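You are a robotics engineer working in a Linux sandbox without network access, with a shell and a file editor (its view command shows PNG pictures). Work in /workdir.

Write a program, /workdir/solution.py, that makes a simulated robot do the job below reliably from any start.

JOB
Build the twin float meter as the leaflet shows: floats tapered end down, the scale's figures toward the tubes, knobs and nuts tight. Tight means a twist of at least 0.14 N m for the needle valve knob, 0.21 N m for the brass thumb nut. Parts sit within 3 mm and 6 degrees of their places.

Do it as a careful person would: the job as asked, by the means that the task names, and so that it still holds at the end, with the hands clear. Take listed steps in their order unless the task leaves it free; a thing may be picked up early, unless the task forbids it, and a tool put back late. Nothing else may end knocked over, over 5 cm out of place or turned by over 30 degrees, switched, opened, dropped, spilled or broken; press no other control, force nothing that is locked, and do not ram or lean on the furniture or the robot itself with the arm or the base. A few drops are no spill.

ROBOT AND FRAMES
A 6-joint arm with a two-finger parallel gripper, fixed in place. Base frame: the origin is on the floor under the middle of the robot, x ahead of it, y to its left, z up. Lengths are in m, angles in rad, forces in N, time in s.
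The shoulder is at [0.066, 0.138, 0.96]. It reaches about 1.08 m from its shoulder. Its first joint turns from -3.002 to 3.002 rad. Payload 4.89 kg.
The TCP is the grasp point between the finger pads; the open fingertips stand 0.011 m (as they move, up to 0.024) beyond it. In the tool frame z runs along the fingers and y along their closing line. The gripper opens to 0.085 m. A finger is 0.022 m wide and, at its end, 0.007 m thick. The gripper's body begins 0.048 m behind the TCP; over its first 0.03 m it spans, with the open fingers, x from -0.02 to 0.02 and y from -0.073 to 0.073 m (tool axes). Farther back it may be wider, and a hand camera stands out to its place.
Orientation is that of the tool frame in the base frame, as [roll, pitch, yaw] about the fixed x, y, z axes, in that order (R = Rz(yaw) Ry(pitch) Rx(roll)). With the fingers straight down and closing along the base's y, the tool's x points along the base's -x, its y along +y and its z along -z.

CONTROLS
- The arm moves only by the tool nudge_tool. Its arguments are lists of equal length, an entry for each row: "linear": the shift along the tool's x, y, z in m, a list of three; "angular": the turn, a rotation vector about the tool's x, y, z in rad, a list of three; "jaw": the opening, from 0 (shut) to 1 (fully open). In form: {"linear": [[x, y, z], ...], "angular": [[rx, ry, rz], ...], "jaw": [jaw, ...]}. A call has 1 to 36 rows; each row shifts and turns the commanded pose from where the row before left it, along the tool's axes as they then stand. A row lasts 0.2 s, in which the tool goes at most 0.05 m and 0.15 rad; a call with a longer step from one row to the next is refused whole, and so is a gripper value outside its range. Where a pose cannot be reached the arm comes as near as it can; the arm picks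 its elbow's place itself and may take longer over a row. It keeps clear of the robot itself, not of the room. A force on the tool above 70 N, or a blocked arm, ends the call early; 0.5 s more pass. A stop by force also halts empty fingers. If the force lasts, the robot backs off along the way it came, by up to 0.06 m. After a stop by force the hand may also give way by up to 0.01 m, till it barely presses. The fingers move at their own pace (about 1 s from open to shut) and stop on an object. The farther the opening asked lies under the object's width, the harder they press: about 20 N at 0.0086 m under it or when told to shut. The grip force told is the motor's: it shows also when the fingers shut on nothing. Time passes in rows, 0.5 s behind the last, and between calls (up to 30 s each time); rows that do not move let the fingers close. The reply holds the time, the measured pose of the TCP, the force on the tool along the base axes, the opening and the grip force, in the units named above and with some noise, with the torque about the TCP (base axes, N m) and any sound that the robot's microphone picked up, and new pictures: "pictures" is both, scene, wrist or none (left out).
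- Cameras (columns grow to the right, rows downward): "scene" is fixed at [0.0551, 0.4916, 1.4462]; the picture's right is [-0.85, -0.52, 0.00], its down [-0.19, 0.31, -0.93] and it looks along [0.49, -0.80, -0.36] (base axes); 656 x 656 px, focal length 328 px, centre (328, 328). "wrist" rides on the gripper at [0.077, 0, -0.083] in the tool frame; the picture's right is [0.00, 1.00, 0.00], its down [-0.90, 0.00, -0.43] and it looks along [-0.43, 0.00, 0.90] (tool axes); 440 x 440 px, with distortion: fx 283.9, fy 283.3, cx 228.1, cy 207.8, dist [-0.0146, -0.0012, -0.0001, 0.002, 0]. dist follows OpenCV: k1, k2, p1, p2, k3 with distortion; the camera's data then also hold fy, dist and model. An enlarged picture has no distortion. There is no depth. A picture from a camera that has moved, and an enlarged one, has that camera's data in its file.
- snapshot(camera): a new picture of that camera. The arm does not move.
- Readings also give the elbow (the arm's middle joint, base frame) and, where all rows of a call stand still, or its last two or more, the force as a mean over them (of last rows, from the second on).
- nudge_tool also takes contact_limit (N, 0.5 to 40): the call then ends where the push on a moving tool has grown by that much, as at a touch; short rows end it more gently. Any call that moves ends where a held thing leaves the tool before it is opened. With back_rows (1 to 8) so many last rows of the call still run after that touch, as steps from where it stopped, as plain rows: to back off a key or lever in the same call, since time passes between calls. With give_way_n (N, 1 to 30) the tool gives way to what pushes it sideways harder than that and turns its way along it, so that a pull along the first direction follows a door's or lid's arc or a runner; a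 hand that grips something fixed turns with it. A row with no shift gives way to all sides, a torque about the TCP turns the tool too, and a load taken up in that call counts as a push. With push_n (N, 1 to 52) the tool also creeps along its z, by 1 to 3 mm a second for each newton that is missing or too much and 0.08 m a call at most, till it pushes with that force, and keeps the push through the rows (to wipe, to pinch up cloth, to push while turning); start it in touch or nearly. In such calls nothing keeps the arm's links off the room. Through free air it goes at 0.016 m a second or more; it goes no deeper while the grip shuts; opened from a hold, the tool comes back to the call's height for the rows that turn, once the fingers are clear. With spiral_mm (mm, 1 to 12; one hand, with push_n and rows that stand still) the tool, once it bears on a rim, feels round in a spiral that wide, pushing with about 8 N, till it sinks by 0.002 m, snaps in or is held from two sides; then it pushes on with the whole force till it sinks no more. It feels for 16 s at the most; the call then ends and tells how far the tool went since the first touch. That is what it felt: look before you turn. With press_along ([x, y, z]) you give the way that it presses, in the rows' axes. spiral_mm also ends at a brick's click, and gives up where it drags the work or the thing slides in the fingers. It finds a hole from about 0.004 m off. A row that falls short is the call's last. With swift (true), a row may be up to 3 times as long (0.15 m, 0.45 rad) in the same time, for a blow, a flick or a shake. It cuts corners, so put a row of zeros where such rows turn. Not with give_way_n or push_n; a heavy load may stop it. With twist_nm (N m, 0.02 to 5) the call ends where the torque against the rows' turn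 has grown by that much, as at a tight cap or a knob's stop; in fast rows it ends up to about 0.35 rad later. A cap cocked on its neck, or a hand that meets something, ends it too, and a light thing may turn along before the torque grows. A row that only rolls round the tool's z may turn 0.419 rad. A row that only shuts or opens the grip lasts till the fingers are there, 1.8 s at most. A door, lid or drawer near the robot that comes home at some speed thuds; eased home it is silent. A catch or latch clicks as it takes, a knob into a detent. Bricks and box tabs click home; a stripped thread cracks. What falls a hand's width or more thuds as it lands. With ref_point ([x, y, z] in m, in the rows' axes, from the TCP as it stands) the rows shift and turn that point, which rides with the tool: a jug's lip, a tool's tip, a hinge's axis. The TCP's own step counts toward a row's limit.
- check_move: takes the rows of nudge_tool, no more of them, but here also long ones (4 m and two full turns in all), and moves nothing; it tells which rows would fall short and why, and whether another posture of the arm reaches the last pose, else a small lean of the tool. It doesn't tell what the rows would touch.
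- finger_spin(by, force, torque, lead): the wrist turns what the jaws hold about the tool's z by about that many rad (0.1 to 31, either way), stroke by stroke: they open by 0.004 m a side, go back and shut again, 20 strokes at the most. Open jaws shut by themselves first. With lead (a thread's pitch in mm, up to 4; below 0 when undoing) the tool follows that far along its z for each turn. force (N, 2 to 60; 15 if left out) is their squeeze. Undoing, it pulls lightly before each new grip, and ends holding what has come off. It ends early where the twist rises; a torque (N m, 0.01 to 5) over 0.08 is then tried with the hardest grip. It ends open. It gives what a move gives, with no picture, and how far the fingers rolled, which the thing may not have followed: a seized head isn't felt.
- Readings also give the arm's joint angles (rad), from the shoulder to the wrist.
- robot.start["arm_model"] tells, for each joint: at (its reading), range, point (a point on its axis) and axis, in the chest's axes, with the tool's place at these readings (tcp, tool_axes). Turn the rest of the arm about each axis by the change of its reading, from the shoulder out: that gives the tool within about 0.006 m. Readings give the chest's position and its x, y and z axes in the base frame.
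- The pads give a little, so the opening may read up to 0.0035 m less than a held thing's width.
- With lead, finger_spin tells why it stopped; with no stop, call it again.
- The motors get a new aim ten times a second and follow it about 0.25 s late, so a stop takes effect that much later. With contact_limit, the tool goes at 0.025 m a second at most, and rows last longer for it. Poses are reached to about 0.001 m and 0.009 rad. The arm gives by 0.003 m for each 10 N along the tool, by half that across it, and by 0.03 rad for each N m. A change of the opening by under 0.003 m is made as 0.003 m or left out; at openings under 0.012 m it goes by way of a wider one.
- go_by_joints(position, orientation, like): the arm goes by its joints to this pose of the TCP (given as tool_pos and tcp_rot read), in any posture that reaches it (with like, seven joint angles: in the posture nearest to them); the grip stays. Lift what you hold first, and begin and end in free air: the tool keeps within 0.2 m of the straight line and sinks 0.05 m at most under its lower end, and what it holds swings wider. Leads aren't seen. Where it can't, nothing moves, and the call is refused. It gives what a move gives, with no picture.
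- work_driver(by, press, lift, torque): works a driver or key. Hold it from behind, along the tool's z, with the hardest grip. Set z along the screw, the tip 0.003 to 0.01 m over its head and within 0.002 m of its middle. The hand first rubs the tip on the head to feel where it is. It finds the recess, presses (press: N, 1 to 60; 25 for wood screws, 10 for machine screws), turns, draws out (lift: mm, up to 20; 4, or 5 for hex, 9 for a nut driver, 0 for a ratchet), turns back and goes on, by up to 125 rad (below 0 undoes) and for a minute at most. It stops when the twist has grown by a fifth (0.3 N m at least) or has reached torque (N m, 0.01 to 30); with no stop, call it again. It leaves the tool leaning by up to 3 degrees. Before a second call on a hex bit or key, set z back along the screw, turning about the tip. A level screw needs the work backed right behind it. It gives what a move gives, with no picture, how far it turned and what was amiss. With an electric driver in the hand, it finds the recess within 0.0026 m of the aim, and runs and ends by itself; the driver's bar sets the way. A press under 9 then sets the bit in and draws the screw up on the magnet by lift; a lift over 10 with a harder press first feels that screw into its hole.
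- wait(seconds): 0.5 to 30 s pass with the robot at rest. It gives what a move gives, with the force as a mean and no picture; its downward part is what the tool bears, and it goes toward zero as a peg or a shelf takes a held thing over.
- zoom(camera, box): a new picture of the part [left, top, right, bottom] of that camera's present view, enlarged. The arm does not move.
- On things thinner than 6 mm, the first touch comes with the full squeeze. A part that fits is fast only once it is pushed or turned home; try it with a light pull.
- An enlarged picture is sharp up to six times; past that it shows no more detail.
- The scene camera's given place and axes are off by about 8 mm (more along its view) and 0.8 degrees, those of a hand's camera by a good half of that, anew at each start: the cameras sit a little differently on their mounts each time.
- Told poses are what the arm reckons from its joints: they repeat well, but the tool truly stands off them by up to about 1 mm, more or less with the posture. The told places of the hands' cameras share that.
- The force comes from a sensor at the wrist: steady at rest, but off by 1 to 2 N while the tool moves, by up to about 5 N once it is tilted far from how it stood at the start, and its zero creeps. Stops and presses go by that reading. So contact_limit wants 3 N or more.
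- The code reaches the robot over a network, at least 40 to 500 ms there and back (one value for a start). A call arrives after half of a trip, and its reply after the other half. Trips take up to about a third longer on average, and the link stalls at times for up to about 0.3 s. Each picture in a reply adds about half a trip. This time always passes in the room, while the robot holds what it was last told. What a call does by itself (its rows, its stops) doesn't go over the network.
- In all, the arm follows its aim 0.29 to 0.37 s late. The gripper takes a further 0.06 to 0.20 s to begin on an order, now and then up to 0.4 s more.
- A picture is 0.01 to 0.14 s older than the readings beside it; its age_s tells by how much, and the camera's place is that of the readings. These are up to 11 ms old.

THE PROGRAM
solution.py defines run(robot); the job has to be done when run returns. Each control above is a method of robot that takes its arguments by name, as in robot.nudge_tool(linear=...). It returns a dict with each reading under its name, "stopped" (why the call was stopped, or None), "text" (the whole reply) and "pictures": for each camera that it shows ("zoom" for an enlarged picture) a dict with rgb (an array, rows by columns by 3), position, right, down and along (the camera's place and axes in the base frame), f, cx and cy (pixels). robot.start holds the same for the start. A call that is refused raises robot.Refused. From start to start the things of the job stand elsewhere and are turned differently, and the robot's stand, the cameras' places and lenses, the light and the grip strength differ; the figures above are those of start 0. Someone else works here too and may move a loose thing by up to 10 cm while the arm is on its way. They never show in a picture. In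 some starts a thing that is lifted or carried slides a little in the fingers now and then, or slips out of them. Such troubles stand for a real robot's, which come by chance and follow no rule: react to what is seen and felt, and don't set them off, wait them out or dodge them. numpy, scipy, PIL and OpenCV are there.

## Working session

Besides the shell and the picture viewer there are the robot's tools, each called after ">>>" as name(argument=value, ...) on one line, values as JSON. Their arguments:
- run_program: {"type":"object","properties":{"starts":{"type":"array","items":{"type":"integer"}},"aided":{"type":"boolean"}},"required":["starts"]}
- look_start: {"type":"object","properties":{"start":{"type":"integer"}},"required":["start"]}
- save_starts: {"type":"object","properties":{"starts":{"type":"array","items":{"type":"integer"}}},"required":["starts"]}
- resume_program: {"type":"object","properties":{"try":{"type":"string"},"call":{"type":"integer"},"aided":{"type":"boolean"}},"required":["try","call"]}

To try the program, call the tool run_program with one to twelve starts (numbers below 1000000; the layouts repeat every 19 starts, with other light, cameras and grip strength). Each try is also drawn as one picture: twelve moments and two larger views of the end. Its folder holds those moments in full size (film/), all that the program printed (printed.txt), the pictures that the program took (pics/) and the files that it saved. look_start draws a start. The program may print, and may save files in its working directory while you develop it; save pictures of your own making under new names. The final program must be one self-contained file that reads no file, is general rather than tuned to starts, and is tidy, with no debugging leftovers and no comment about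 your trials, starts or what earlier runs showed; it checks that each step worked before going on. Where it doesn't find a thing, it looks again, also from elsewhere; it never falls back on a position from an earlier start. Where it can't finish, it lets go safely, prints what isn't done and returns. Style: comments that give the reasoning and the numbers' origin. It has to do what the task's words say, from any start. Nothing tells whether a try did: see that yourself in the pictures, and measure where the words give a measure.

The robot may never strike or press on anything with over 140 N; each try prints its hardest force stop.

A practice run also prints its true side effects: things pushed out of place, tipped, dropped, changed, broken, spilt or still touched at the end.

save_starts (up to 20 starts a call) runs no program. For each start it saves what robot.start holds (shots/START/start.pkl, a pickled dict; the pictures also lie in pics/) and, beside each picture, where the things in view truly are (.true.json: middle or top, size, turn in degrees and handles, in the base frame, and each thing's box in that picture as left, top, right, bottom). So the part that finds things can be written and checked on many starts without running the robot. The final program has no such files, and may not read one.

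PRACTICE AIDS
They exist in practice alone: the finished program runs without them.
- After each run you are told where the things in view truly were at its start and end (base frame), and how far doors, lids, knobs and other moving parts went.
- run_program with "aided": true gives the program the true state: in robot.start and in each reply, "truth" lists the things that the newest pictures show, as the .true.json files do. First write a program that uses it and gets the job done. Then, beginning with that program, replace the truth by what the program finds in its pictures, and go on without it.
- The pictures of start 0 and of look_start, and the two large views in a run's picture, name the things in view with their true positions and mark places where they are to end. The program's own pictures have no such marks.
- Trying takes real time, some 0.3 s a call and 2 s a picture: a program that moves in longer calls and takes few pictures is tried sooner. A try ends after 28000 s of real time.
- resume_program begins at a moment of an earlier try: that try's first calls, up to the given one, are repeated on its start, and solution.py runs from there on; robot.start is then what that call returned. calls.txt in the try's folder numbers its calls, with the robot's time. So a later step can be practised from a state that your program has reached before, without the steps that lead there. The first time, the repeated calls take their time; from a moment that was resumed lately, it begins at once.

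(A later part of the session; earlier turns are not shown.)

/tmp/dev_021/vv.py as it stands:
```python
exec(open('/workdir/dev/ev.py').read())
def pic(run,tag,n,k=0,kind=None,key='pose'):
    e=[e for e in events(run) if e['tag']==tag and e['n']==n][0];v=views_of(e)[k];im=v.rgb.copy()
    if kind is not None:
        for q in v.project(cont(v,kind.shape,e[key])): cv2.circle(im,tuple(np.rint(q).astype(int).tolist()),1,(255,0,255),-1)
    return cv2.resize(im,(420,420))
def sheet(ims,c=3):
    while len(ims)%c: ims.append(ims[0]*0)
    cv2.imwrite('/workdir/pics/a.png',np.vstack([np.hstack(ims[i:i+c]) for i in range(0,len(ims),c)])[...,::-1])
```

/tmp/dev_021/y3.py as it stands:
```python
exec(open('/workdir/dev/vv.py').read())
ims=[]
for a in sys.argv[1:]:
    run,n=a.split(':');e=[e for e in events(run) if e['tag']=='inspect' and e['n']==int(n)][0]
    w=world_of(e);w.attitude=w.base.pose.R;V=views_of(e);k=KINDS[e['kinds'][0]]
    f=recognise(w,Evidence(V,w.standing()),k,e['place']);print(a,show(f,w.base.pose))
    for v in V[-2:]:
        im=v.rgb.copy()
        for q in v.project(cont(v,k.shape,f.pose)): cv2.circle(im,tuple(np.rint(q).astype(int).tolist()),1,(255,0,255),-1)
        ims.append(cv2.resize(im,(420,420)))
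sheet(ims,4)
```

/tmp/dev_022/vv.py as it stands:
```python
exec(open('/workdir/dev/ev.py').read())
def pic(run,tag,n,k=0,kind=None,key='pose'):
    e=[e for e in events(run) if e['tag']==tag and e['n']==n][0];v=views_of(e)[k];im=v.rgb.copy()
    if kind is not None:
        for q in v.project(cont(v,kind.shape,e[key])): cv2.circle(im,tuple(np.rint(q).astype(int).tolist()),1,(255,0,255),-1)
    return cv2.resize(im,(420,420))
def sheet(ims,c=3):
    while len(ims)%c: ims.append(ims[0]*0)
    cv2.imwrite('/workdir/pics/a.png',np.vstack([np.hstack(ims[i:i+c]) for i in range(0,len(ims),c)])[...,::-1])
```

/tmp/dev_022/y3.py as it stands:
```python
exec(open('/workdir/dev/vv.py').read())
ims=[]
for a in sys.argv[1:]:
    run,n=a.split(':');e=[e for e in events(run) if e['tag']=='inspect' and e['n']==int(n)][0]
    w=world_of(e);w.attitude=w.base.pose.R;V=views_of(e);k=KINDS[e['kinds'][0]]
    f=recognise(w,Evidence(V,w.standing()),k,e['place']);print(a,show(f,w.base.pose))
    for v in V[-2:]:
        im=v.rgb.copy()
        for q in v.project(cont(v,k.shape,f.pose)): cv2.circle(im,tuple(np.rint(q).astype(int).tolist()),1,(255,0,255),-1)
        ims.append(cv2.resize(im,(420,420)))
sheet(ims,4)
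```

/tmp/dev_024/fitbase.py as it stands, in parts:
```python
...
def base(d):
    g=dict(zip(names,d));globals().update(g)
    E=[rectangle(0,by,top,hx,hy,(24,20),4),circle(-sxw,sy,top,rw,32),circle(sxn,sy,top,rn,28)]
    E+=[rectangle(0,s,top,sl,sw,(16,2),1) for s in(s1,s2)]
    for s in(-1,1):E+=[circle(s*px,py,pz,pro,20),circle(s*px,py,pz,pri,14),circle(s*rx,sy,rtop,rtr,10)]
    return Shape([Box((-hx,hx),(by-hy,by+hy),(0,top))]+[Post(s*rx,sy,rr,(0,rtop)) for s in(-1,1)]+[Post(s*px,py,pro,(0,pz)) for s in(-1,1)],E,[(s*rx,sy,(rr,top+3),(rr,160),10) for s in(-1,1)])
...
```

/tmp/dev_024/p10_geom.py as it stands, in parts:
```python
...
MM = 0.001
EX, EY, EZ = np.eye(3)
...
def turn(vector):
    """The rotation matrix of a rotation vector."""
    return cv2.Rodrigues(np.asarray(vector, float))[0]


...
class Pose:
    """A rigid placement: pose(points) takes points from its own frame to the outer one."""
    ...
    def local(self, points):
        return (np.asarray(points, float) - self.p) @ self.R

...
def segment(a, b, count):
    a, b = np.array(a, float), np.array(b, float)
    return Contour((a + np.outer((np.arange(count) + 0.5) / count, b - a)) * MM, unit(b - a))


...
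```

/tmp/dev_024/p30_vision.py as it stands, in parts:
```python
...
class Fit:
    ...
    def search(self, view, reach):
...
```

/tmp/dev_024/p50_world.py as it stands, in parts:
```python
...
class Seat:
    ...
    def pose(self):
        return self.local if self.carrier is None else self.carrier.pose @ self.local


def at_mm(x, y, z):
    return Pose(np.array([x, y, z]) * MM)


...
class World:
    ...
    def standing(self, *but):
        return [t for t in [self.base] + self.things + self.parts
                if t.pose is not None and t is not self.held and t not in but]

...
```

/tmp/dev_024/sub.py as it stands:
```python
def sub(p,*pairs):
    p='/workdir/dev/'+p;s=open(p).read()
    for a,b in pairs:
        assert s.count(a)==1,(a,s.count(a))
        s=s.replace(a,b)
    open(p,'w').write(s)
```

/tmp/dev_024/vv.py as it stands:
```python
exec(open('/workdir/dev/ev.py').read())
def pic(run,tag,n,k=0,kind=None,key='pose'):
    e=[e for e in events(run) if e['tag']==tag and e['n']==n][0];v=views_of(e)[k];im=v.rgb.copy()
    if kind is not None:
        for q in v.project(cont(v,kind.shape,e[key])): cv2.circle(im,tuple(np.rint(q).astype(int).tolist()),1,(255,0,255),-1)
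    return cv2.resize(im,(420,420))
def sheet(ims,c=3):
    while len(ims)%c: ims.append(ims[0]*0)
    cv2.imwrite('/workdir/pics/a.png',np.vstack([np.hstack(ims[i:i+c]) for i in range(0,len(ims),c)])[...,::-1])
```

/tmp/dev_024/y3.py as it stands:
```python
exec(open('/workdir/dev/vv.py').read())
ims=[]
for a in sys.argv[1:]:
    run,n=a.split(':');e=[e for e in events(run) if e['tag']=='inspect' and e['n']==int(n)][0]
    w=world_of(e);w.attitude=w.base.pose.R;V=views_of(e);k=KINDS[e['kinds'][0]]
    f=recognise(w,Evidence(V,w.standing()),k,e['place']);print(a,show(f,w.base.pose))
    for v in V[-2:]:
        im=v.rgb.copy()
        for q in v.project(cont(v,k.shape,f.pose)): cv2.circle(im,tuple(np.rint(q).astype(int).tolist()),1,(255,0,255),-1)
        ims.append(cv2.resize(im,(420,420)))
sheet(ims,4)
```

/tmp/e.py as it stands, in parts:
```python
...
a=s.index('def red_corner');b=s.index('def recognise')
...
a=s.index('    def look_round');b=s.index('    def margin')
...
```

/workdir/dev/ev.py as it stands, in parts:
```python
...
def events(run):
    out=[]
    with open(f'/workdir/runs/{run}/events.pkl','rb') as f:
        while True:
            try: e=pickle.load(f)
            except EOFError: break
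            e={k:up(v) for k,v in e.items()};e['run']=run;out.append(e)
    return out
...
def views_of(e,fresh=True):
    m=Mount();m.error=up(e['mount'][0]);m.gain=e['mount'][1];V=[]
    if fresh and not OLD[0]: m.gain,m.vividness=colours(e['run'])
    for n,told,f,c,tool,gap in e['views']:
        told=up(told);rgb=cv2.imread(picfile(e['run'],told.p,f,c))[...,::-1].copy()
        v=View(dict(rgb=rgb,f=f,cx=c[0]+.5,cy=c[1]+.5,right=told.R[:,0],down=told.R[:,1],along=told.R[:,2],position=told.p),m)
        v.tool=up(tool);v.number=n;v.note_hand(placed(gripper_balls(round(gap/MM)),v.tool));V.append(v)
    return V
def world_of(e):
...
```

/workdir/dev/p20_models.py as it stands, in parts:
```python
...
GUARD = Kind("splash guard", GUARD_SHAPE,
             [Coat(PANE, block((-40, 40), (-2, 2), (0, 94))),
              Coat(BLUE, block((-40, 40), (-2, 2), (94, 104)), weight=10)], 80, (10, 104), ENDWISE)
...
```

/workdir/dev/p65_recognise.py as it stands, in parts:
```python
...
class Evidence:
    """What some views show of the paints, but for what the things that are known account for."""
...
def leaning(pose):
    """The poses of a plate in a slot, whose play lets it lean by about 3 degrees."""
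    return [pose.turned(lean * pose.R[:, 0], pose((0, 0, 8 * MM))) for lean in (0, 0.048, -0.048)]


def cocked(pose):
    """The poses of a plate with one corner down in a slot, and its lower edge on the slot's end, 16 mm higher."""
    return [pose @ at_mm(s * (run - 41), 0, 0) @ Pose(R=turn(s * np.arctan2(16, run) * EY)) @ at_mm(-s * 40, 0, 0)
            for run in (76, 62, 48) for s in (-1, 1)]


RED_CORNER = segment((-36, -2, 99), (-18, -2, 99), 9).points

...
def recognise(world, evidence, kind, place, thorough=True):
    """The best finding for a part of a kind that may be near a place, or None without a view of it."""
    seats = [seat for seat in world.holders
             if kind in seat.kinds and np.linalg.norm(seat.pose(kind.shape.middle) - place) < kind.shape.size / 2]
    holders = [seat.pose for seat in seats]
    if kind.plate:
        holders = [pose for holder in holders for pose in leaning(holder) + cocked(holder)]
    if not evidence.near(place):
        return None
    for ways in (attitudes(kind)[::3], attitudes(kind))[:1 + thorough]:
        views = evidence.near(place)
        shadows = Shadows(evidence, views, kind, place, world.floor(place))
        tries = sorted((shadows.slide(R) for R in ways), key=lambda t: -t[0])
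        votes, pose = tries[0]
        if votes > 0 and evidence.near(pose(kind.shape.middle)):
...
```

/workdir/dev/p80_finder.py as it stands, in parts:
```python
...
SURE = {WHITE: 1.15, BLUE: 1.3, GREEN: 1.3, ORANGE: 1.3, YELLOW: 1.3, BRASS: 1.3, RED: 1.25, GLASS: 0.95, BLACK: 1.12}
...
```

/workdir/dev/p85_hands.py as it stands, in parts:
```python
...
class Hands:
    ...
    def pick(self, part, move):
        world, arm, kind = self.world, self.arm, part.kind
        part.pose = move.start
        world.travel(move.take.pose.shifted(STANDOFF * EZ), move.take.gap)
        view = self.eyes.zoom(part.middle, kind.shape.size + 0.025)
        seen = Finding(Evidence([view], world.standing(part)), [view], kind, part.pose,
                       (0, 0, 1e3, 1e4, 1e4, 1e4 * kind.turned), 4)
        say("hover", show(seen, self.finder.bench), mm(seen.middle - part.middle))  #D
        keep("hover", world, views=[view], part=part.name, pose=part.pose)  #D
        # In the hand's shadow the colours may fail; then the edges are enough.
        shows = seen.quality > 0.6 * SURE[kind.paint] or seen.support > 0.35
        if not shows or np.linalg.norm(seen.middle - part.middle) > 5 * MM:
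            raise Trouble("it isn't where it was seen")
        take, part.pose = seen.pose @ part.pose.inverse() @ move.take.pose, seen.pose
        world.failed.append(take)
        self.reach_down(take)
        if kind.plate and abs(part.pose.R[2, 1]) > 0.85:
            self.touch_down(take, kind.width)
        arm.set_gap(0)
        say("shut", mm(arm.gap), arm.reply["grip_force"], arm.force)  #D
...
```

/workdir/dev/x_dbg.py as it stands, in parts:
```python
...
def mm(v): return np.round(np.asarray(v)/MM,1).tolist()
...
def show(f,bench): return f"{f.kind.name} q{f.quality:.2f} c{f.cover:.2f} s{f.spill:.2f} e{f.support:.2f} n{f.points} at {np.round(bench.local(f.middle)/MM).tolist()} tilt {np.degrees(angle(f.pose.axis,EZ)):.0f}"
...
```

```bash
cd /workdir/dev; cat > /tmp/e4.py <<'E'
exec(open('/workdir/dev/sub.py').read())
sub('p65_recognise.py',
('''RED_CORNER = segment(''','''def propped(pose):
    """The poses of a plate that stands on a holder's mouth and leans on the plate in the next, 56 mm away."""
    return [pose @ at_mm(0, 0, 16) @ Pose(R=turn(s * 0.6 * EX)) for s in (-1, 1)]


RED_CORNER = segment('''),
('leaning(holder) + cocked(holder)]','leaning(holder) + cocked(holder) + propped(holder)]'))
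sub('p85_hands.py',
('''        # In the hand's shadow the colours may fail; then the edges are enough.
        shows = seen.quality > 0.6 * SURE[kind.paint] or seen.support > 0.35
''','''        # In the hand's shadow the colours may fail; then the edges are enough, or that a known thing hides them.
        shows = seen.quality > 0.6 * SURE[kind.paint] or seen.support > 0.35 or seen.points < 6
'''))
E
python3 /tmp/e4.py; cat > /tmp/a5.py <<'E'
exec(open('/workdir/dev/vv.py').read())
import re
def say(*a): pass
k=int(sys.argv[1]);runs=sorted(glob.glob('/workdir/runs/02[3-5]_start*'))[k::2]
for run in runs:
    log=open(run+'/log.txt').read().split('\n');run=run.split('/')[-1]
    for e in events(run):
        if e['tag']!='inspect' or len(e['views'])!=2: continue
        for name in e['kinds']:
            if not KINDS[name].plate or (run=='024_start1021' and e['n']>870): continue
            l=[l for l in log if ' inspect 2 ' in l and l.split()[1]==str(e['n'])]
            m=l and re.search(name+r" q(\S+) c\S+ s\S+ e(\S+) n\d+ at (\[.*?\]) tilt (\d+)",l[0])
            if not m or (name=='splash guard' and float(m[1])>1.3 and e['n']>110 and e['n']%3): continue
            w=world_of(e);w.attitude=w.base.pose.R;V=views_of(e)
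            f=recognise(w,Evidence(V,w.standing()),KINDS[name],e['place'])
            same=np.linalg.norm(w.base.pose.local(f.middle)/MM-eval(m[3]))<3 and abs(f.quality-float(m[1]))<0.15
            print(run,e['n'],'same' if same else m[0]+' -> '+show(f,w.base.pose)[12:],flush=True)
E
(OMP_NUM_THREADS=1 timeout 570 python3 /tmp/a5.py 0 > /tmp/o0.txt 2>&1 &  OMP_NUM_THREADS=1 timeout 570 python3 /tmp/a5.py 1 > /tmp/o1.txt 2>&1; wait); cat /tmp/o0.txt /tmp/o1.txt | grep -v same; cat /tmp/o0.txt /tmp/o1.txt | grep -c same
```

```text
023_start1007 54 splash guard q0.61 c0.99 s0.42 e0.04 n135 at [213.0, -93.0, 6.0] tilt 90 ->  q0.77 c1.00 s0.37 e0.15 n190 at [300.0, -73.0, 21.0] tilt 88
023_start1013 50 splash guard q0.67 c0.80 s0.24 e0.11 n146 at [255.0, 3.0, 6.0] tilt 90 ->  q0.74 c0.88 s0.24 e0.11 n200 at [241.0, 1.0, 18.0] tilt 102
024_start1016 50 splash guard q0.62 c0.97 s0.44 e0.09 n184 at [258.0, -55.0, 45.0] tilt 82 ->  q0.84 c0.92 s0.19 e0.11 n167 at [276.0, -122.0, 6.0] tilt 90
024_start1018 50 splash guard q0.52 c0.97 s0.49 e0.04 n82 at [295.0, -140.0, 41.0] tilt 88 ->  q0.56 c0.97 s0.46 e0.05 n127 at [293.0, -137.0, 30.0] tilt 60
024_start1018 60 splash guard q1.19 c0.84 s0.00 e0.35 n178 at [261.0, 14.0, 56.0] tilt 6 ->  q1.24 c0.73 s0.00 e0.51 n158 at [261.0, 9.0, 56.0] tilt 0
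025_start204 50 splash guard q0.61 c0.94 s0.40 e0.08 n128 at [212.0, -118.0, 45.0] tilt 65 ->  q0.70 c0.91 s0.31 e0.10 n139 at [212.0, -114.0, 44.0] tilt 56
025_start204 208 scale plate q0.82 c0.84 s0.00 e0.20 n52 at [110.0, -69.0, 60.0] tilt 31 -> q1.12 c0.02 s0.00 e0.56 n85 at [0.0, -18.0, 76.0] tilt 179
025_start204 212 scale plate q0.43 c0.33 s0.00 e0.11 n101 at [173.0, -116.0, 20.0] tilt 72 -> q0.49 c0.38 s0.00 e0.27 n52 at [177.0, -123.0, 28.0] tilt 87
025_start204 316 scale plate q0.51 c0.47 s0.10 e0.14 n92 at [261.0, 315.0, 11.0] tilt 78 -> q0.53 c0.52 s0.20 e0.21 n102 at [267.0, 319.0, 29.0] tilt 76
025_start204 340 splash guard q0.43 c0.99 s0.00 e0.82 n15 at [137.0, -108.0, 24.0] tilt 65 ->  q0.07 c0.00 s0.00 e0.07 n86 at [-39.0, -60.0, 42.0] tilt 90
025_start204 794 splash guard q0.11 c0.02 s0.00 e0.10 n105 at [279.0, 6.0, 114.0] tilt 90 ->  q0.12 c0.02 s0.00 e0.10 n120 at [280.0, 4.0, 33.0] tilt 97
025_start213 54 splash guard q0.78 c1.00 s0.35 e0.13 n127 at [293.0, -40.0, 6.0] tilt 90 ->  q0.60 c1.00 s0.45 e0.05 n102 at [294.0, -20.0, 6.0] tilt 90
025_start213 58 splash guard q1.21 c0.53 s0.00 e0.67 n77 at [270.0, -40.0, 55.0] tilt 0 ->  q1.04 c0.54 s0.00 e0.50 n95 at [270.0, -40.0, 56.0] tilt 1
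025_start213 132 scale plate q0.08 c0.38 s0.00 e0.16 n10 at [-181.0, -239.0, 2.0] tilt 90 -> q0.14 c0.86 s0.01 e0.39 n8 at [-187.0, -222.0, 60.0] tilt 39
025_start213 170 scale plate q0.84 c0.91 s0.33 e0.26 n172 at [100.0, -159.0, 53.0] tilt 174 -> q1.47 c0.93 s0.00 e0.55 n161 at [96.0, -155.0, 46.0] tilt 82
025_start213 185 scale plate q1.00 c0.84 s0.12 e0.32 n181 at [59.0, -158.0, 44.0] tilt 4 -> q1.45 c0.91 s0.01 e0.55 n181 at [55.0, -155.0, 39.0] tilt 90
025_start213 247 scale plate q0.18 c0.01 s0.02 e0.19 n84 at [1.0, -2.0, 168.0] tilt 18 -> q1.11 c0.16 s0.00 e0.56 n169 at [1.0, -18.0, 76.0] tilt 0
025_start213 281 scale plate q0.88 c0.73 s0.01 e0.16 n124 at [-46.0, -27.0, 78.0] tilt 44 -> q1.11 c0.16 s0.00 e0.55 n169 at [1.0, -18.0, 76.0] tilt 0
025_start213 285 scale plate q0.07 c0.05 s0.11 e0.13 n64 at [18.0, -73.0, 114.0] tilt 90 -> q1.15 c0.59 s0.01 e0.56 n146 at [1.0, -18.0, 76.0] tilt 0
025_start213 359 scale plate q0.79 c0.87 s0.00 e0.27 n46 at [-69.0, -97.0, 63.0] tilt 27 -> q1.13 c0.18 s0.01 e0.57 n169 at [1.0, -18.0, 76.0] tilt 0
025_start213 363 scale plate q0.47 c0.75 s0.00 e0.15 n37 at [-157.0, 59.0, 29.0] tilt 83 -> q0.68 c0.55 s0.00 e0.12 n65 at [-160.0, -15.0, 35.0] tilt 74
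025_start213 404 splash guard q0.45 c0.18 s0.00 e0.27 n93 at [200.0, -1.0, 24.0] tilt 79 ->  q0.23 c0.19 s0.00 e0.10 n54 at [190.0, -8.0, 6.0] tilt 90
025_start213 658 splash guard q1.29 c0.88 s0.01 e0.68 n61 at [-33.0, -107.0, 22.0] tilt 67 ->  q1.20 c0.90 s0.01 e0.65 n57 at [-33.0, -110.0, 28.0] tilt 77
025_start222 50 splash guard q0.74 c0.98 s0.32 e0.08 n181 at [265.0, -5.0, 6.0] tilt 90 ->  q0.58 c1.00 s0.50 e0.08 n189 at [266.0, 5.0, 20.0] tilt 102
025_start222 119 scale plate q1.00 c1.00 s0.29 e0.30 n131 at [270.0, 55.0, 38.0] tilt 89 -> q1.66 c1.00 s0.00 e0.66 n133 at [271.0, 48.0, 63.0] tilt 34
025_start222 123 scale plate q0.45 c0.36 s0.03 e0.12 n148 at [256.0, 34.0, 35.0] tilt 83 -> q1.59 c1.00 s0.00 e0.60 n138 at [271.0, 48.0, 63.0] tilt 34
025_start222 157 scale plate q0.72 c0.52 s0.03 e0.23 n143 at [266.0, 36.0, 41.0] tilt 88 -> q1.72 c1.00 s0.00 e0.73 n136 at [271.0, 48.0, 63.0] tilt 34
025_start222 161 scale plate q1.61 c1.00 s0.00 e0.61 n133 at [271.0, 56.0, 51.0] tilt 35 -> q1.78 c1.00 s0.00 e0.78 n139 at [271.0, 48.0, 63.0] tilt 35
025_start222 170 scale plate q0.63 c0.44 s0.02 e0.22 n143 at [268.0, 38.0, 42.0] tilt 86 -> q1.63 c1.00 s0.00 e0.63 n135 at [271.0, 48.0, 63.0] tilt 34
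025_start222 206 scale plate q0.49 c0.39 s0.09 e0.18 n117 at [256.0, 32.0, 28.0] tilt 75 -> q1.68 c1.00 s0.00 e0.69 n139 at [271.0, 48.0, 63.0] tilt 34
025_start222 280 scale plate q0.57 c0.38 s0.03 e0.22 n130 at [267.0, 47.0, 29.0] tilt 86 -> q1.59 c1.00 s0.00 e0.59 n138 at [271.0, 48.0, 63.0] tilt 34
025_start222 456 splash guard q1.70 c0.99 s0.00 e0.70 n83 at [-2.0, -147.0, -2.0] tilt 98 ->  q1.39 c0.99 s0.00 e0.39 n83 at [-2.0, -147.0, 2.0] tilt 90
025_start222 741 splash guard q1.16 c0.87 s0.01 e0.31 n203 at [88.0, -107.0, 16.0] tilt 90 ->  q1.52 c0.90 s0.02 e0.63 n203 at [88.0, -105.0, 12.0] tilt 92
023_start1010 50 splash guard q0.55 c0.69 s0.21 e0.07 n160 at [249.0, -31.0, 6.0] tilt 90 ->  q0.69 c0.94 s0.30 e0.06 n210 at [250.0, -27.0, 18.0] tilt 103
023_start1012 50 splash guard q0.63 c0.77 s0.22 e0.08 n156 at [258.0, -39.0, 6.0] tilt 90 ->  q0.71 c0.95 s0.34 e0.10 n207 at [265.0, -33.0, 18.0] tilt 102
023_start1015 54 splash guard q1.15 c0.93 s0.07 e0.29 n126 at [331.0, -17.0, 21.0] tilt 94 ->  q1.37 c0.95 s0.08 e0.50 n118 at [331.0, -18.0, 30.0] tilt 104
024_start1017 50 splash guard q0.87 c0.97 s0.30 e0.20 n106 at [246.0, -115.0, 38.0] tilt 85 ->  q0.82 c0.96 s0.33 e0.18 n118 at [255.0, -108.0, 6.0] tilt 90
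024_start1022 50 splash guard q0.90 c0.83 s0.27 e0.34 n164 at [342.0, -141.0, 25.0] tilt 54 ->  q0.40 c0.61 s0.40 e0.19 n91 at [342.0, -156.0, 6.0] tilt 90
025_start208 50 splash guard q0.68 c1.00 s0.45 e0.13 n158 at [261.0, -28.0, 38.0] tilt 98 ->  q0.68 c0.97 s0.34 e0.06 n205 at [259.0, -31.0, 19.0] tilt 103
025_start208 122 scale plate q0.93 c0.96 s0.38 e0.34 n207 at [83.0, -120.0, 23.0] tilt 99 -> q1.48 c0.94 s0.00 e0.54 n208 at [83.0, -119.0, 9.0] tilt 82
025_start208 276 scale plate q0.46 c0.65 s0.10 e0.11 n50 at [282.0, -16.0, 30.0] tilt 89 -> q-0.12 c0.06 s0.34 e0.16 n81 at [174.0, -130.0, 16.0] tilt 98
025_start208 310 scale plate q0.03 c0.93 s0.00 e0.00 n1 at [146.0, -180.0, 55.0] tilt 4 -> q0.49 c0.53 s0.21 e0.18 n195 at [169.0, -46.0, 33.0] tilt 110
025_start208 384 scale plate q0.21 c0.08 s0.04 e0.17 n85 at [211.0, -15.0, 59.0] tilt 5 -> q1.52 c0.92 s0.01 e0.60 n213 at [147.0, -81.0, 62.0] tilt 9
025_start208 443 splash guard q0.92 c0.59 s0.02 e0.35 n183 at [175.0, 4.0, 34.0] tilt 90 ->  q1.07 c0.72 s0.02 e0.38 n179 at [174.0, 8.0, 22.0] tilt 90
025_start216 50 splash guard q0.56 c0.80 s0.30 e0.06 n127 at [278.0, -71.0, 6.0] tilt 90 ->  q0.81 c0.99 s0.37 e0.19 n101 at [278.0, -77.0, 37.0] tilt 122
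025_start216 122 scale plate q0.62 c0.95 s0.00 e0.38 n31 at [-19.0, -302.0, 2.0] tilt 90 -> q0.71 c0.94 s0.00 e0.44 n34 at [-15.0, -302.0, 2.0] tilt 90
025_start216 156 scale plate q0.89 c0.88 s0.18 e0.18 n158 at [158.0, -125.0, 13.0] tilt 84 -> q1.40 c0.94 s0.00 e0.47 n174 at [154.0, -159.0, 47.0] tilt 95
025_start216 234 scale plate q1.12 c0.97 s0.28 e0.42 n179 at [154.0, -165.0, 59.0] tilt 173 -> q1.50 c0.95 s0.00 e0.55 n178 at [154.0, -160.0, 48.0] tilt 95
025_start216 240 scale plate q1.05 c0.98 s0.32 e0.42 n165 at [141.0, -163.0, 57.0] tilt 174 -> q1.47 c0.95 s0.00 e0.53 n177 at [154.0, -160.0, 49.0] tilt 95
025_start216 246 scale plate q0.60 c0.80 s0.00 e0.33 n35 at [-87.0, -96.0, 62.0] tilt 29 -> q0.56 c0.69 s0.00 e0.24 n40 at [-78.0, -96.0, 60.0] tilt 22
025_start216 250 scale plate q0.00 c0.00 s0.00 e0.00 n1 at [-274.0, -83.0, 114.0] tilt 90 -> q0.32 c0.78 s0.00 e0.30 n17 at [-154.0, -219.0, 2.0] tilt 90
025_start216 254 scale plate q0.96 c0.94 s0.20 e0.23 n159 at [160.0, -146.0, 37.0] tilt 76 -> q1.40 c0.94 s0.00 e0.46 n178 at [154.0, -160.0, 48.0] tilt 95
025_start216 416 scale plate q0.75 c0.94 s0.14 e0.14 n46 at [79.0, -294.0, 2.0] tilt 90 -> q0.69 c0.92 s0.16 e0.07 n47 at [81.0, -287.0, 2.0] tilt 90
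025_start216 567 scale plate q0.52 c0.82 s0.00 e0.40 n28 at [164.0, -52.0, 27.0] tilt 79 -> q0.52 c0.68 s0.00 e0.43 n34 at [166.0, -27.0, 30.0] tilt 61
025_start216 601 scale plate q0.19 c0.05 s0.09 e0.23 n74 at [3.0, -22.0, 66.0] tilt 71 -> q1.00 c0.03 s0.03 e0.50 n85 at [-1.0, -16.0, 76.0] tilt 178
025_start216 605 scale plate q0.56 c0.94 s0.00 e0.26 n29 at [149.0, -61.0, 12.0] tilt 91 -> q0.96 c0.03 s0.02 e0.48 n169 at [-0.0, -16.0, 76.0] tilt 178
025_start216 613 scale plate q0.74 c0.69 s0.00 e0.25 n52 at [-83.0, -89.0, 57.0] tilt 20 -> q0.93 c0.02 s0.02 e0.46 n169 at [-1.0, -16.0, 76.0] tilt 178
025_start216 617 scale plate q0.20 c0.74 s0.00 e0.28 n14 at [-130.0, -226.0, 16.0] tilt 76 -> q0.68 c0.58 s0.00 e0.11 n46 at [-168.0, 2.0, 51.0] tilt 57
025_start216 691 scale plate q0.00 c0.00 s0.00 e0.00 n1 at [-125.0, 55.0, 137.0] tilt 87 -> q1.00 c0.07 s0.01 e0.94 n57 at [-2.0, 9.0, 85.0] tilt 29
025_start216 695 scale plate q0.48 c0.87 s0.00 e0.42 n27 at [171.0, -49.0, 6.0] tilt 90 -> q0.93 c0.02 s0.01 e0.47 n169 at [-0.0, -16.0, 76.0] tilt 178
025_start216 699 scale plate q0.27 c0.89 s0.66 e0.05 n181 at [577.0, 225.0, 2.0] tilt 90 -> q0.10 c1.00 s0.94 e0.05 n165 at [582.0, 238.0, 53.0] tilt 135
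025_start216 703 scale plate q0.41 c0.44 s0.00 e0.06 n55 at [148.0, -158.0, 6.0] tilt 90 -> q0.38 c0.37 s0.00 e0.08 n58 at [152.0, -152.0, 6.0] tilt 90
025_start226 64 splash guard q0.48 c0.38 s0.00 e0.09 n67 at [231.0, 43.0, 25.0] tilt 85 ->  q0.63 c0.59 s0.00 e0.17 n51 at [234.0, 41.0, 36.0] tilt 94
025_start226 68 splash guard q1.43 c0.68 s0.00 e0.75 n120 at [267.0, 23.0, 55.0] tilt 0 ->  q1.24 c0.69 s0.00 e0.56 n153 at [267.0, 24.0, 56.0] tilt 1
025_start226 289 scale plate q1.16 c0.97 s0.00 e0.36 n63 at [176.0, -145.0, 61.0] tilt 8 -> q1.32 c0.79 s0.00 e0.53 n181 at [48.0, -133.0, 52.0] tilt 0
025_start226 331 scale plate q1.06 c0.90 s0.00 e0.18 n61 at [-7.0, -182.0, 2.0] tilt 90 -> q0.18 c0.20 s0.13 e0.11 n66 at [10.0, -112.0, 2.0] tilt 90
025_start226 335 scale plate q1.03 c0.96 s0.00 e0.32 n29 at [82.0, -116.0, 40.0] tilt 65 -> q0.84 c0.96 s0.05 e0.29 n25 at [89.0, -115.0, 38.0] tilt 60
025_start226 458 scale plate q0.36 c0.01 s0.00 e0.35 n85 at [1.0, -5.0, 174.0] tilt 13 -> q0.37 c0.05 s0.01 e0.33 n173 at [-0.0, 11.0, 85.0] tilt 35
025_start226 492 scale plate q0.36 c0.01 s0.00 e0.35 n86 at [1.0, -6.0, 175.0] tilt 12 -> q0.34 c0.05 s0.00 e0.30 n174 at [-0.0, 11.0, 86.0] tilt 35
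025_start226 566 scale plate q0.36 c1.00 s0.87 e0.23 n181 at [413.0, 423.0, 18.0] tilt 65 -> q0.14 c1.00 s0.87 e0.02 n159 at [402.0, 416.0, 33.0] tilt 71
025_start226 570 scale plate q-0.86 c0.14 s1.00 e0.00 n159 at [334.0, 453.0, 41.0] tilt 75 -> q0.22 c0.99 s0.82 e0.05 n164 at [428.0, 418.0, 23.0] tilt 86
129
```

```bash
cd /workdir/dev; grep "  54 inspect\|  58 inspect\| 60 inspect" ../runs/023_start1015/log.txt ../runs/025_start213/log.txt | cut -c1-260; grep " 68 inspect\| 70 inspect" ../runs/025_start226/log.txt | cut -c1-260; cat > /tmp/a6.py <<'E'
exec(open('/workdir/dev/vv.py').read())
def say(*a): pass
_l=likeliest
def likeliest(F):
    b=_l(F)
    if len(F)>4 or 1: print('   ',len(F),'->',show(b,w.base.pose)[12:],round(b.votes))
    return b
for run,n in (('025_start213',58),('025_start226',68),('023_start1015',54)):
    e=[e for e in events(run) if e['tag']=='inspect' and e['n']==n][0];V=views_of(e);w=world_of(e)
    print(run,mm(w.base.pose.local(e['place'])))
    f=recognise(w,Evidence(V,w.standing()),GUARD,e['place']);print(show(f,w.base.pose))
E
OMP_NUM_THREADS=1 python3 /tmp/a6.py; OMP_NUM_THREADS=1 python3 y3.py 025_start213:58 025_start226:68 023_start1015:54 024_start1018:60
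```

```text
../runs/023_start1015/log.txt:   118   54 inspect 2 ['splash guard q1.15 c0.93 s0.07 e0.29 n126 at [331.0, -17.0, 21.0] tilt 94', 'head block q1.50 c0.75 s0.00 e0.76 n209 at [307.0, -53.0, 12.0] tilt 0']
../runs/023_start1015/log.txt:   135   58 inspect 2 ['wide tube bush q0.93 c0.68 s0.00 e0.25 n408 at [-273.0, -62.0, 13.0] tilt 0', 'narrow tube bush q1.85 c0.97 s0.00 e0.88 n358 at [-272.0, -59.0, 13.0] tilt 0']
../runs/025_start213/log.txt:    93   54 inspect 2 ['splash guard q0.78 c1.00 s0.35 e0.13 n127 at [293.0, -40.0, 6.0] tilt 90', 'head block q1.56 c0.84 s0.00 e0.72 n209 at [290.0, -81.0, 12.0] tilt 0']
../runs/025_start213/log.txt:   105   58 inspect 2 ['splash guard q1.21 c0.53 s0.00 e0.67 n77 at [270.0, -40.0, 55.0] tilt 0', 'head block q0.40 c0.00 s0.00 e0.40 n122 at [353.0, -100.0, 24.0] tilt 19']
   142   68 inspect 2 ['splash guard q1.43 c0.68 s0.00 e0.75 n120 at [267.0, 23.0, 55.0] tilt 0', 'head block q0.54 c0.00 s0.00 e0.55 n138 at [229.0, -58.0, 18.0] tilt 6']
025_start213 [262.4, -75.1, 12.0]
    13 ->  q1.04 c0.54 s0.00 e0.50 n95 at [270.0, -40.0, 56.0] tilt 1 9326
    3 ->  q0.75 c0.48 s0.00 e0.27 n132 at [269.0, -45.0, 56.0] tilt 7 9300
    2 ->  q1.04 c0.54 s0.00 e0.50 n95 at [270.0, -40.0, 56.0] tilt 1 9326
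    11 ->  q1.04 c0.54 s0.00 e0.50 n95 at [270.0, -40.0, 56.0] tilt 1 9343
    11 ->  q1.05 c0.54 s0.00 e0.51 n95 at [270.0, -40.0, 56.0] tilt 1 9335
    11 ->  q0.94 c0.52 s0.00 e0.42 n101 at [268.0, -42.0, 57.0] tilt 2 9322
    11 ->  q1.03 c0.54 s0.00 e0.50 n95 at [270.0, -40.0, 56.0] tilt 1 9237
    2 ->  q1.05 c0.54 s0.00 e0.51 n95 at [270.0, -40.0, 56.0] tilt 1 9335
    3 ->  q1.04 c0.54 s0.00 e0.50 n95 at [270.0, -40.0, 56.0] tilt 1 9326
splash guard q1.04 c0.54 s0.00 e0.50 n95 at [270.0, -40.0, 56.0] tilt 1
025_start226 [293.8, -16.1, 65.4]
    13 ->  q1.24 c0.69 s0.00 e0.56 n153 at [267.0, 24.0, 56.0] tilt 1 11394
    3 ->  q0.99 c0.73 s0.02 e0.29 n164 at [271.0, 44.0, 55.0] tilt 21 8546
    2 ->  q1.24 c0.69 s0.00 e0.56 n153 at [267.0, 24.0, 56.0] tilt 1 11394
    11 ->  q1.24 c0.69 s0.00 e0.56 n153 at [267.0, 24.0, 56.0] tilt 1 11394
    11 ->  q1.24 c0.69 s0.00 e0.56 n153 at [267.0, 24.0, 56.0] tilt 1 11394
    11 ->  q1.02 c0.74 s0.02 e0.30 n166 at [271.0, 43.0, 55.0] tilt 21 8863
    11 ->  q1.03 c0.77 s0.01 e0.26 n185 at [270.0, 38.0, 57.0] tilt 17 10632
    2 ->  q1.24 c0.69 s0.00 e0.56 n153 at [267.0, 24.0, 56.0] tilt 1 11394
    3 ->  q1.24 c0.69 s0.00 e0.56 n153 at [267.0, 24.0, 56.0] tilt 1 11394
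splash guard q1.24 c0.69 s0.00 e0.56 n153 at [267.0, 24.0, 56.0] tilt 1
023_start1015 [324.7, -52.4, 12.0]
    2 ->  q0.48 c0.78 s0.40 e0.10 n155 at [335.0, -59.0, 56.0] tilt 180 6689
    3 ->  q0.73 c0.83 s0.24 e0.13 n171 at [297.0, -19.0, 16.0] tilt 86 22909
    2 ->  q0.73 c0.83 s0.24 e0.13 n171 at [297.0, -19.0, 16.0] tilt 86 22909
    11 ->  q0.49 c0.81 s0.41 e0.10 n165 at [335.0, -62.0, 56.0] tilt 180 7521
    11 ->  q0.49 c0.81 s0.41 e0.10 n165 at [335.0, -62.0, 56.0] tilt 180 7521
    11 ->  q0.93 c0.86 s0.24 e0.32 n169 at [296.0, -18.0, 14.0] tilt 88 24634
    11 ->  q0.93 c0.86 s0.24 e0.32 n169 at [296.0, -18.0, 14.0] tilt 88 24634
    2 ->  q0.93 c0.86 s0.24 e0.32 n169 at [296.0, -18.0, 14.0] tilt 88 24634
    6 ->  q1.15 c0.93 s0.07 e0.29 n126 at [331.0, -17.0, 21.0] tilt 94 30189
    12 ->  q1.37 c0.95 s0.08 e0.50 n118 at [331.0, -18.0, 30.0] tilt 104 27163
    2 ->  q0.90 c0.69 s0.14 e0.37 n117 at [331.0, -18.0, 6.0] tilt 90 12408
splash guard q1.37 c0.95 s0.08 e0.50 n118 at [331.0, -18.0, 30.0] tilt 104
025_start213:58 splash guard q1.04 c0.54 s0.00 e0.50 n95 at [270.0, -40.0, 56.0] tilt 1
025_start226:68 splash guard q1.24 c0.69 s0.00 e0.56 n153 at [267.0, 24.0, 56.0] tilt 1
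023_start1015:54 splash guard q1.37 c0.95 s0.08 e0.50 n118 at [331.0, -18.0, 30.0] tilt 104
024_start1018:60 splash guard q1.24 c0.73 s0.00 e0.51 n158 at [261.0, 9.0, 56.0] tilt 0
```

View /workdir/pics/a.png

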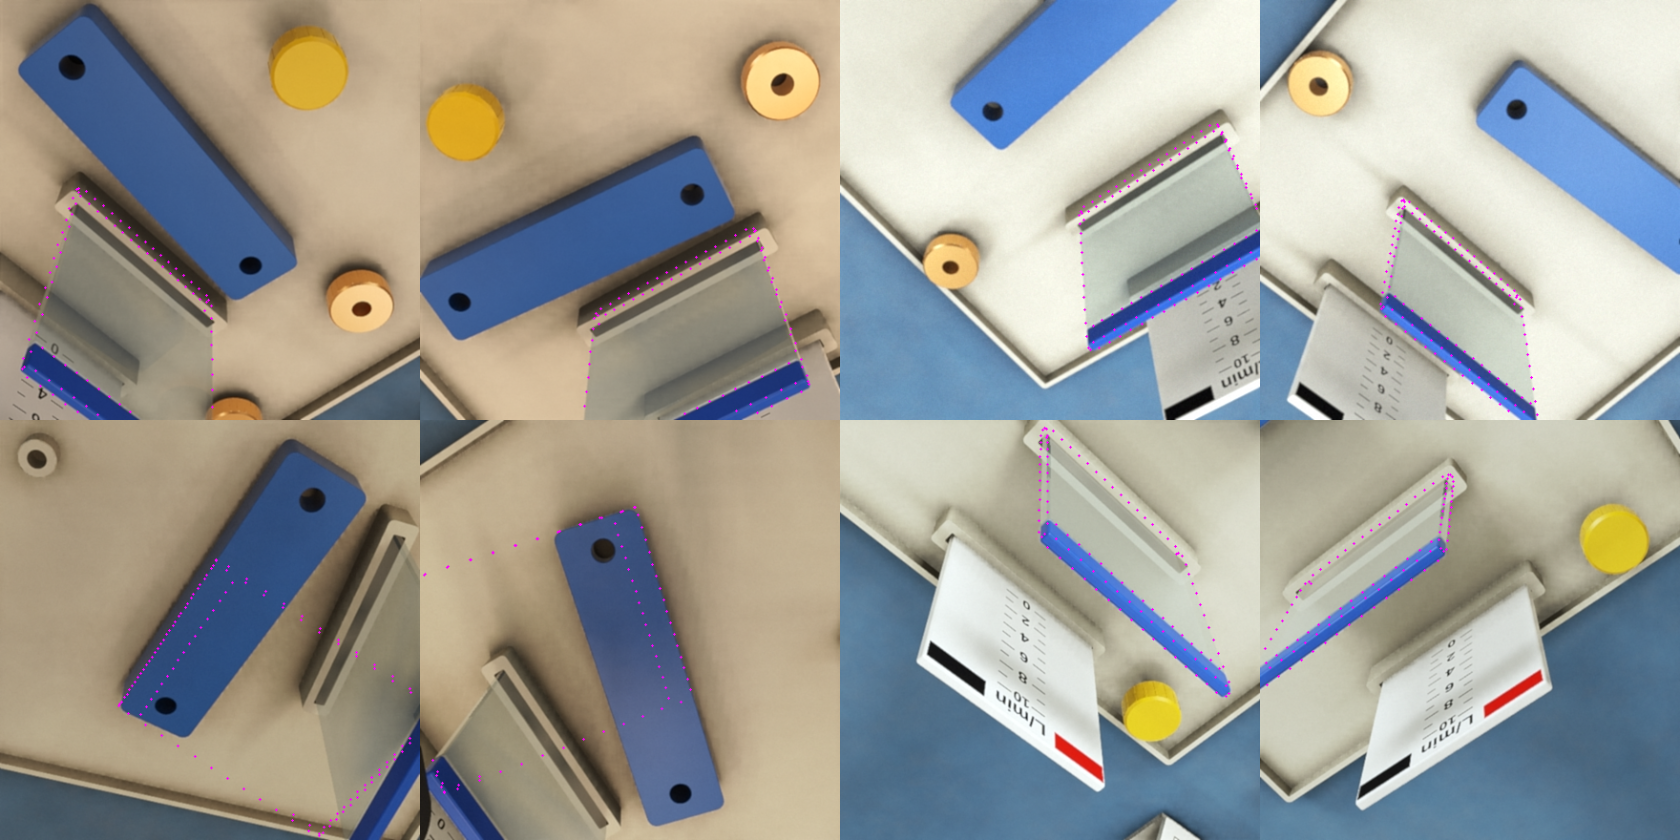

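```bash
cd /workdir/dev; cat > /tmp/a7.py <<'E'
import re,glob
n=0
for f in sorted(glob.glob('/workdir/runs/02*_start*/log.txt')):
    for l in open(f):
        if ' inspect ' not in l: continue
        F=[(m[0],float(m[1]),float(m[2])) for m in re.findall(r"'([a-z ]+) q(\S+) c\S+ s\S+ e(\S+) n",l)]
        if len(F)<2: continue
        n+=1;a=max(F,key=lambda f:f[1]);b=max(F,key=lambda f:f[1]+f[2])
        qs=sorted(f[1] for f in F)
        if (a is not b or qs[-1]-qs[-2]<0.2) and a[1]>0.85: print(f.split('/')[-2],l.split()[1],F,'DIFF' if a is not b else '')
print(n)
E
python3 /tmp/a7.py
```

```text
022_start127 753 [('splash guard', 0.89, 0.18), ('head block', 0.59, 0.6)] DIFF
023_start1010 98 [('wide sight tube', 1.06, 0.38), ('narrow sight tube', 1.14, 0.41)] 
025_start208 402 [('splash guard', 1.18, 0.2), ('head block', 0.82, 0.67)] DIFF
025_start213 50 [('splash guard', 1.42, 0.59), ('head block', 1.61, 0.76)] 
503
```

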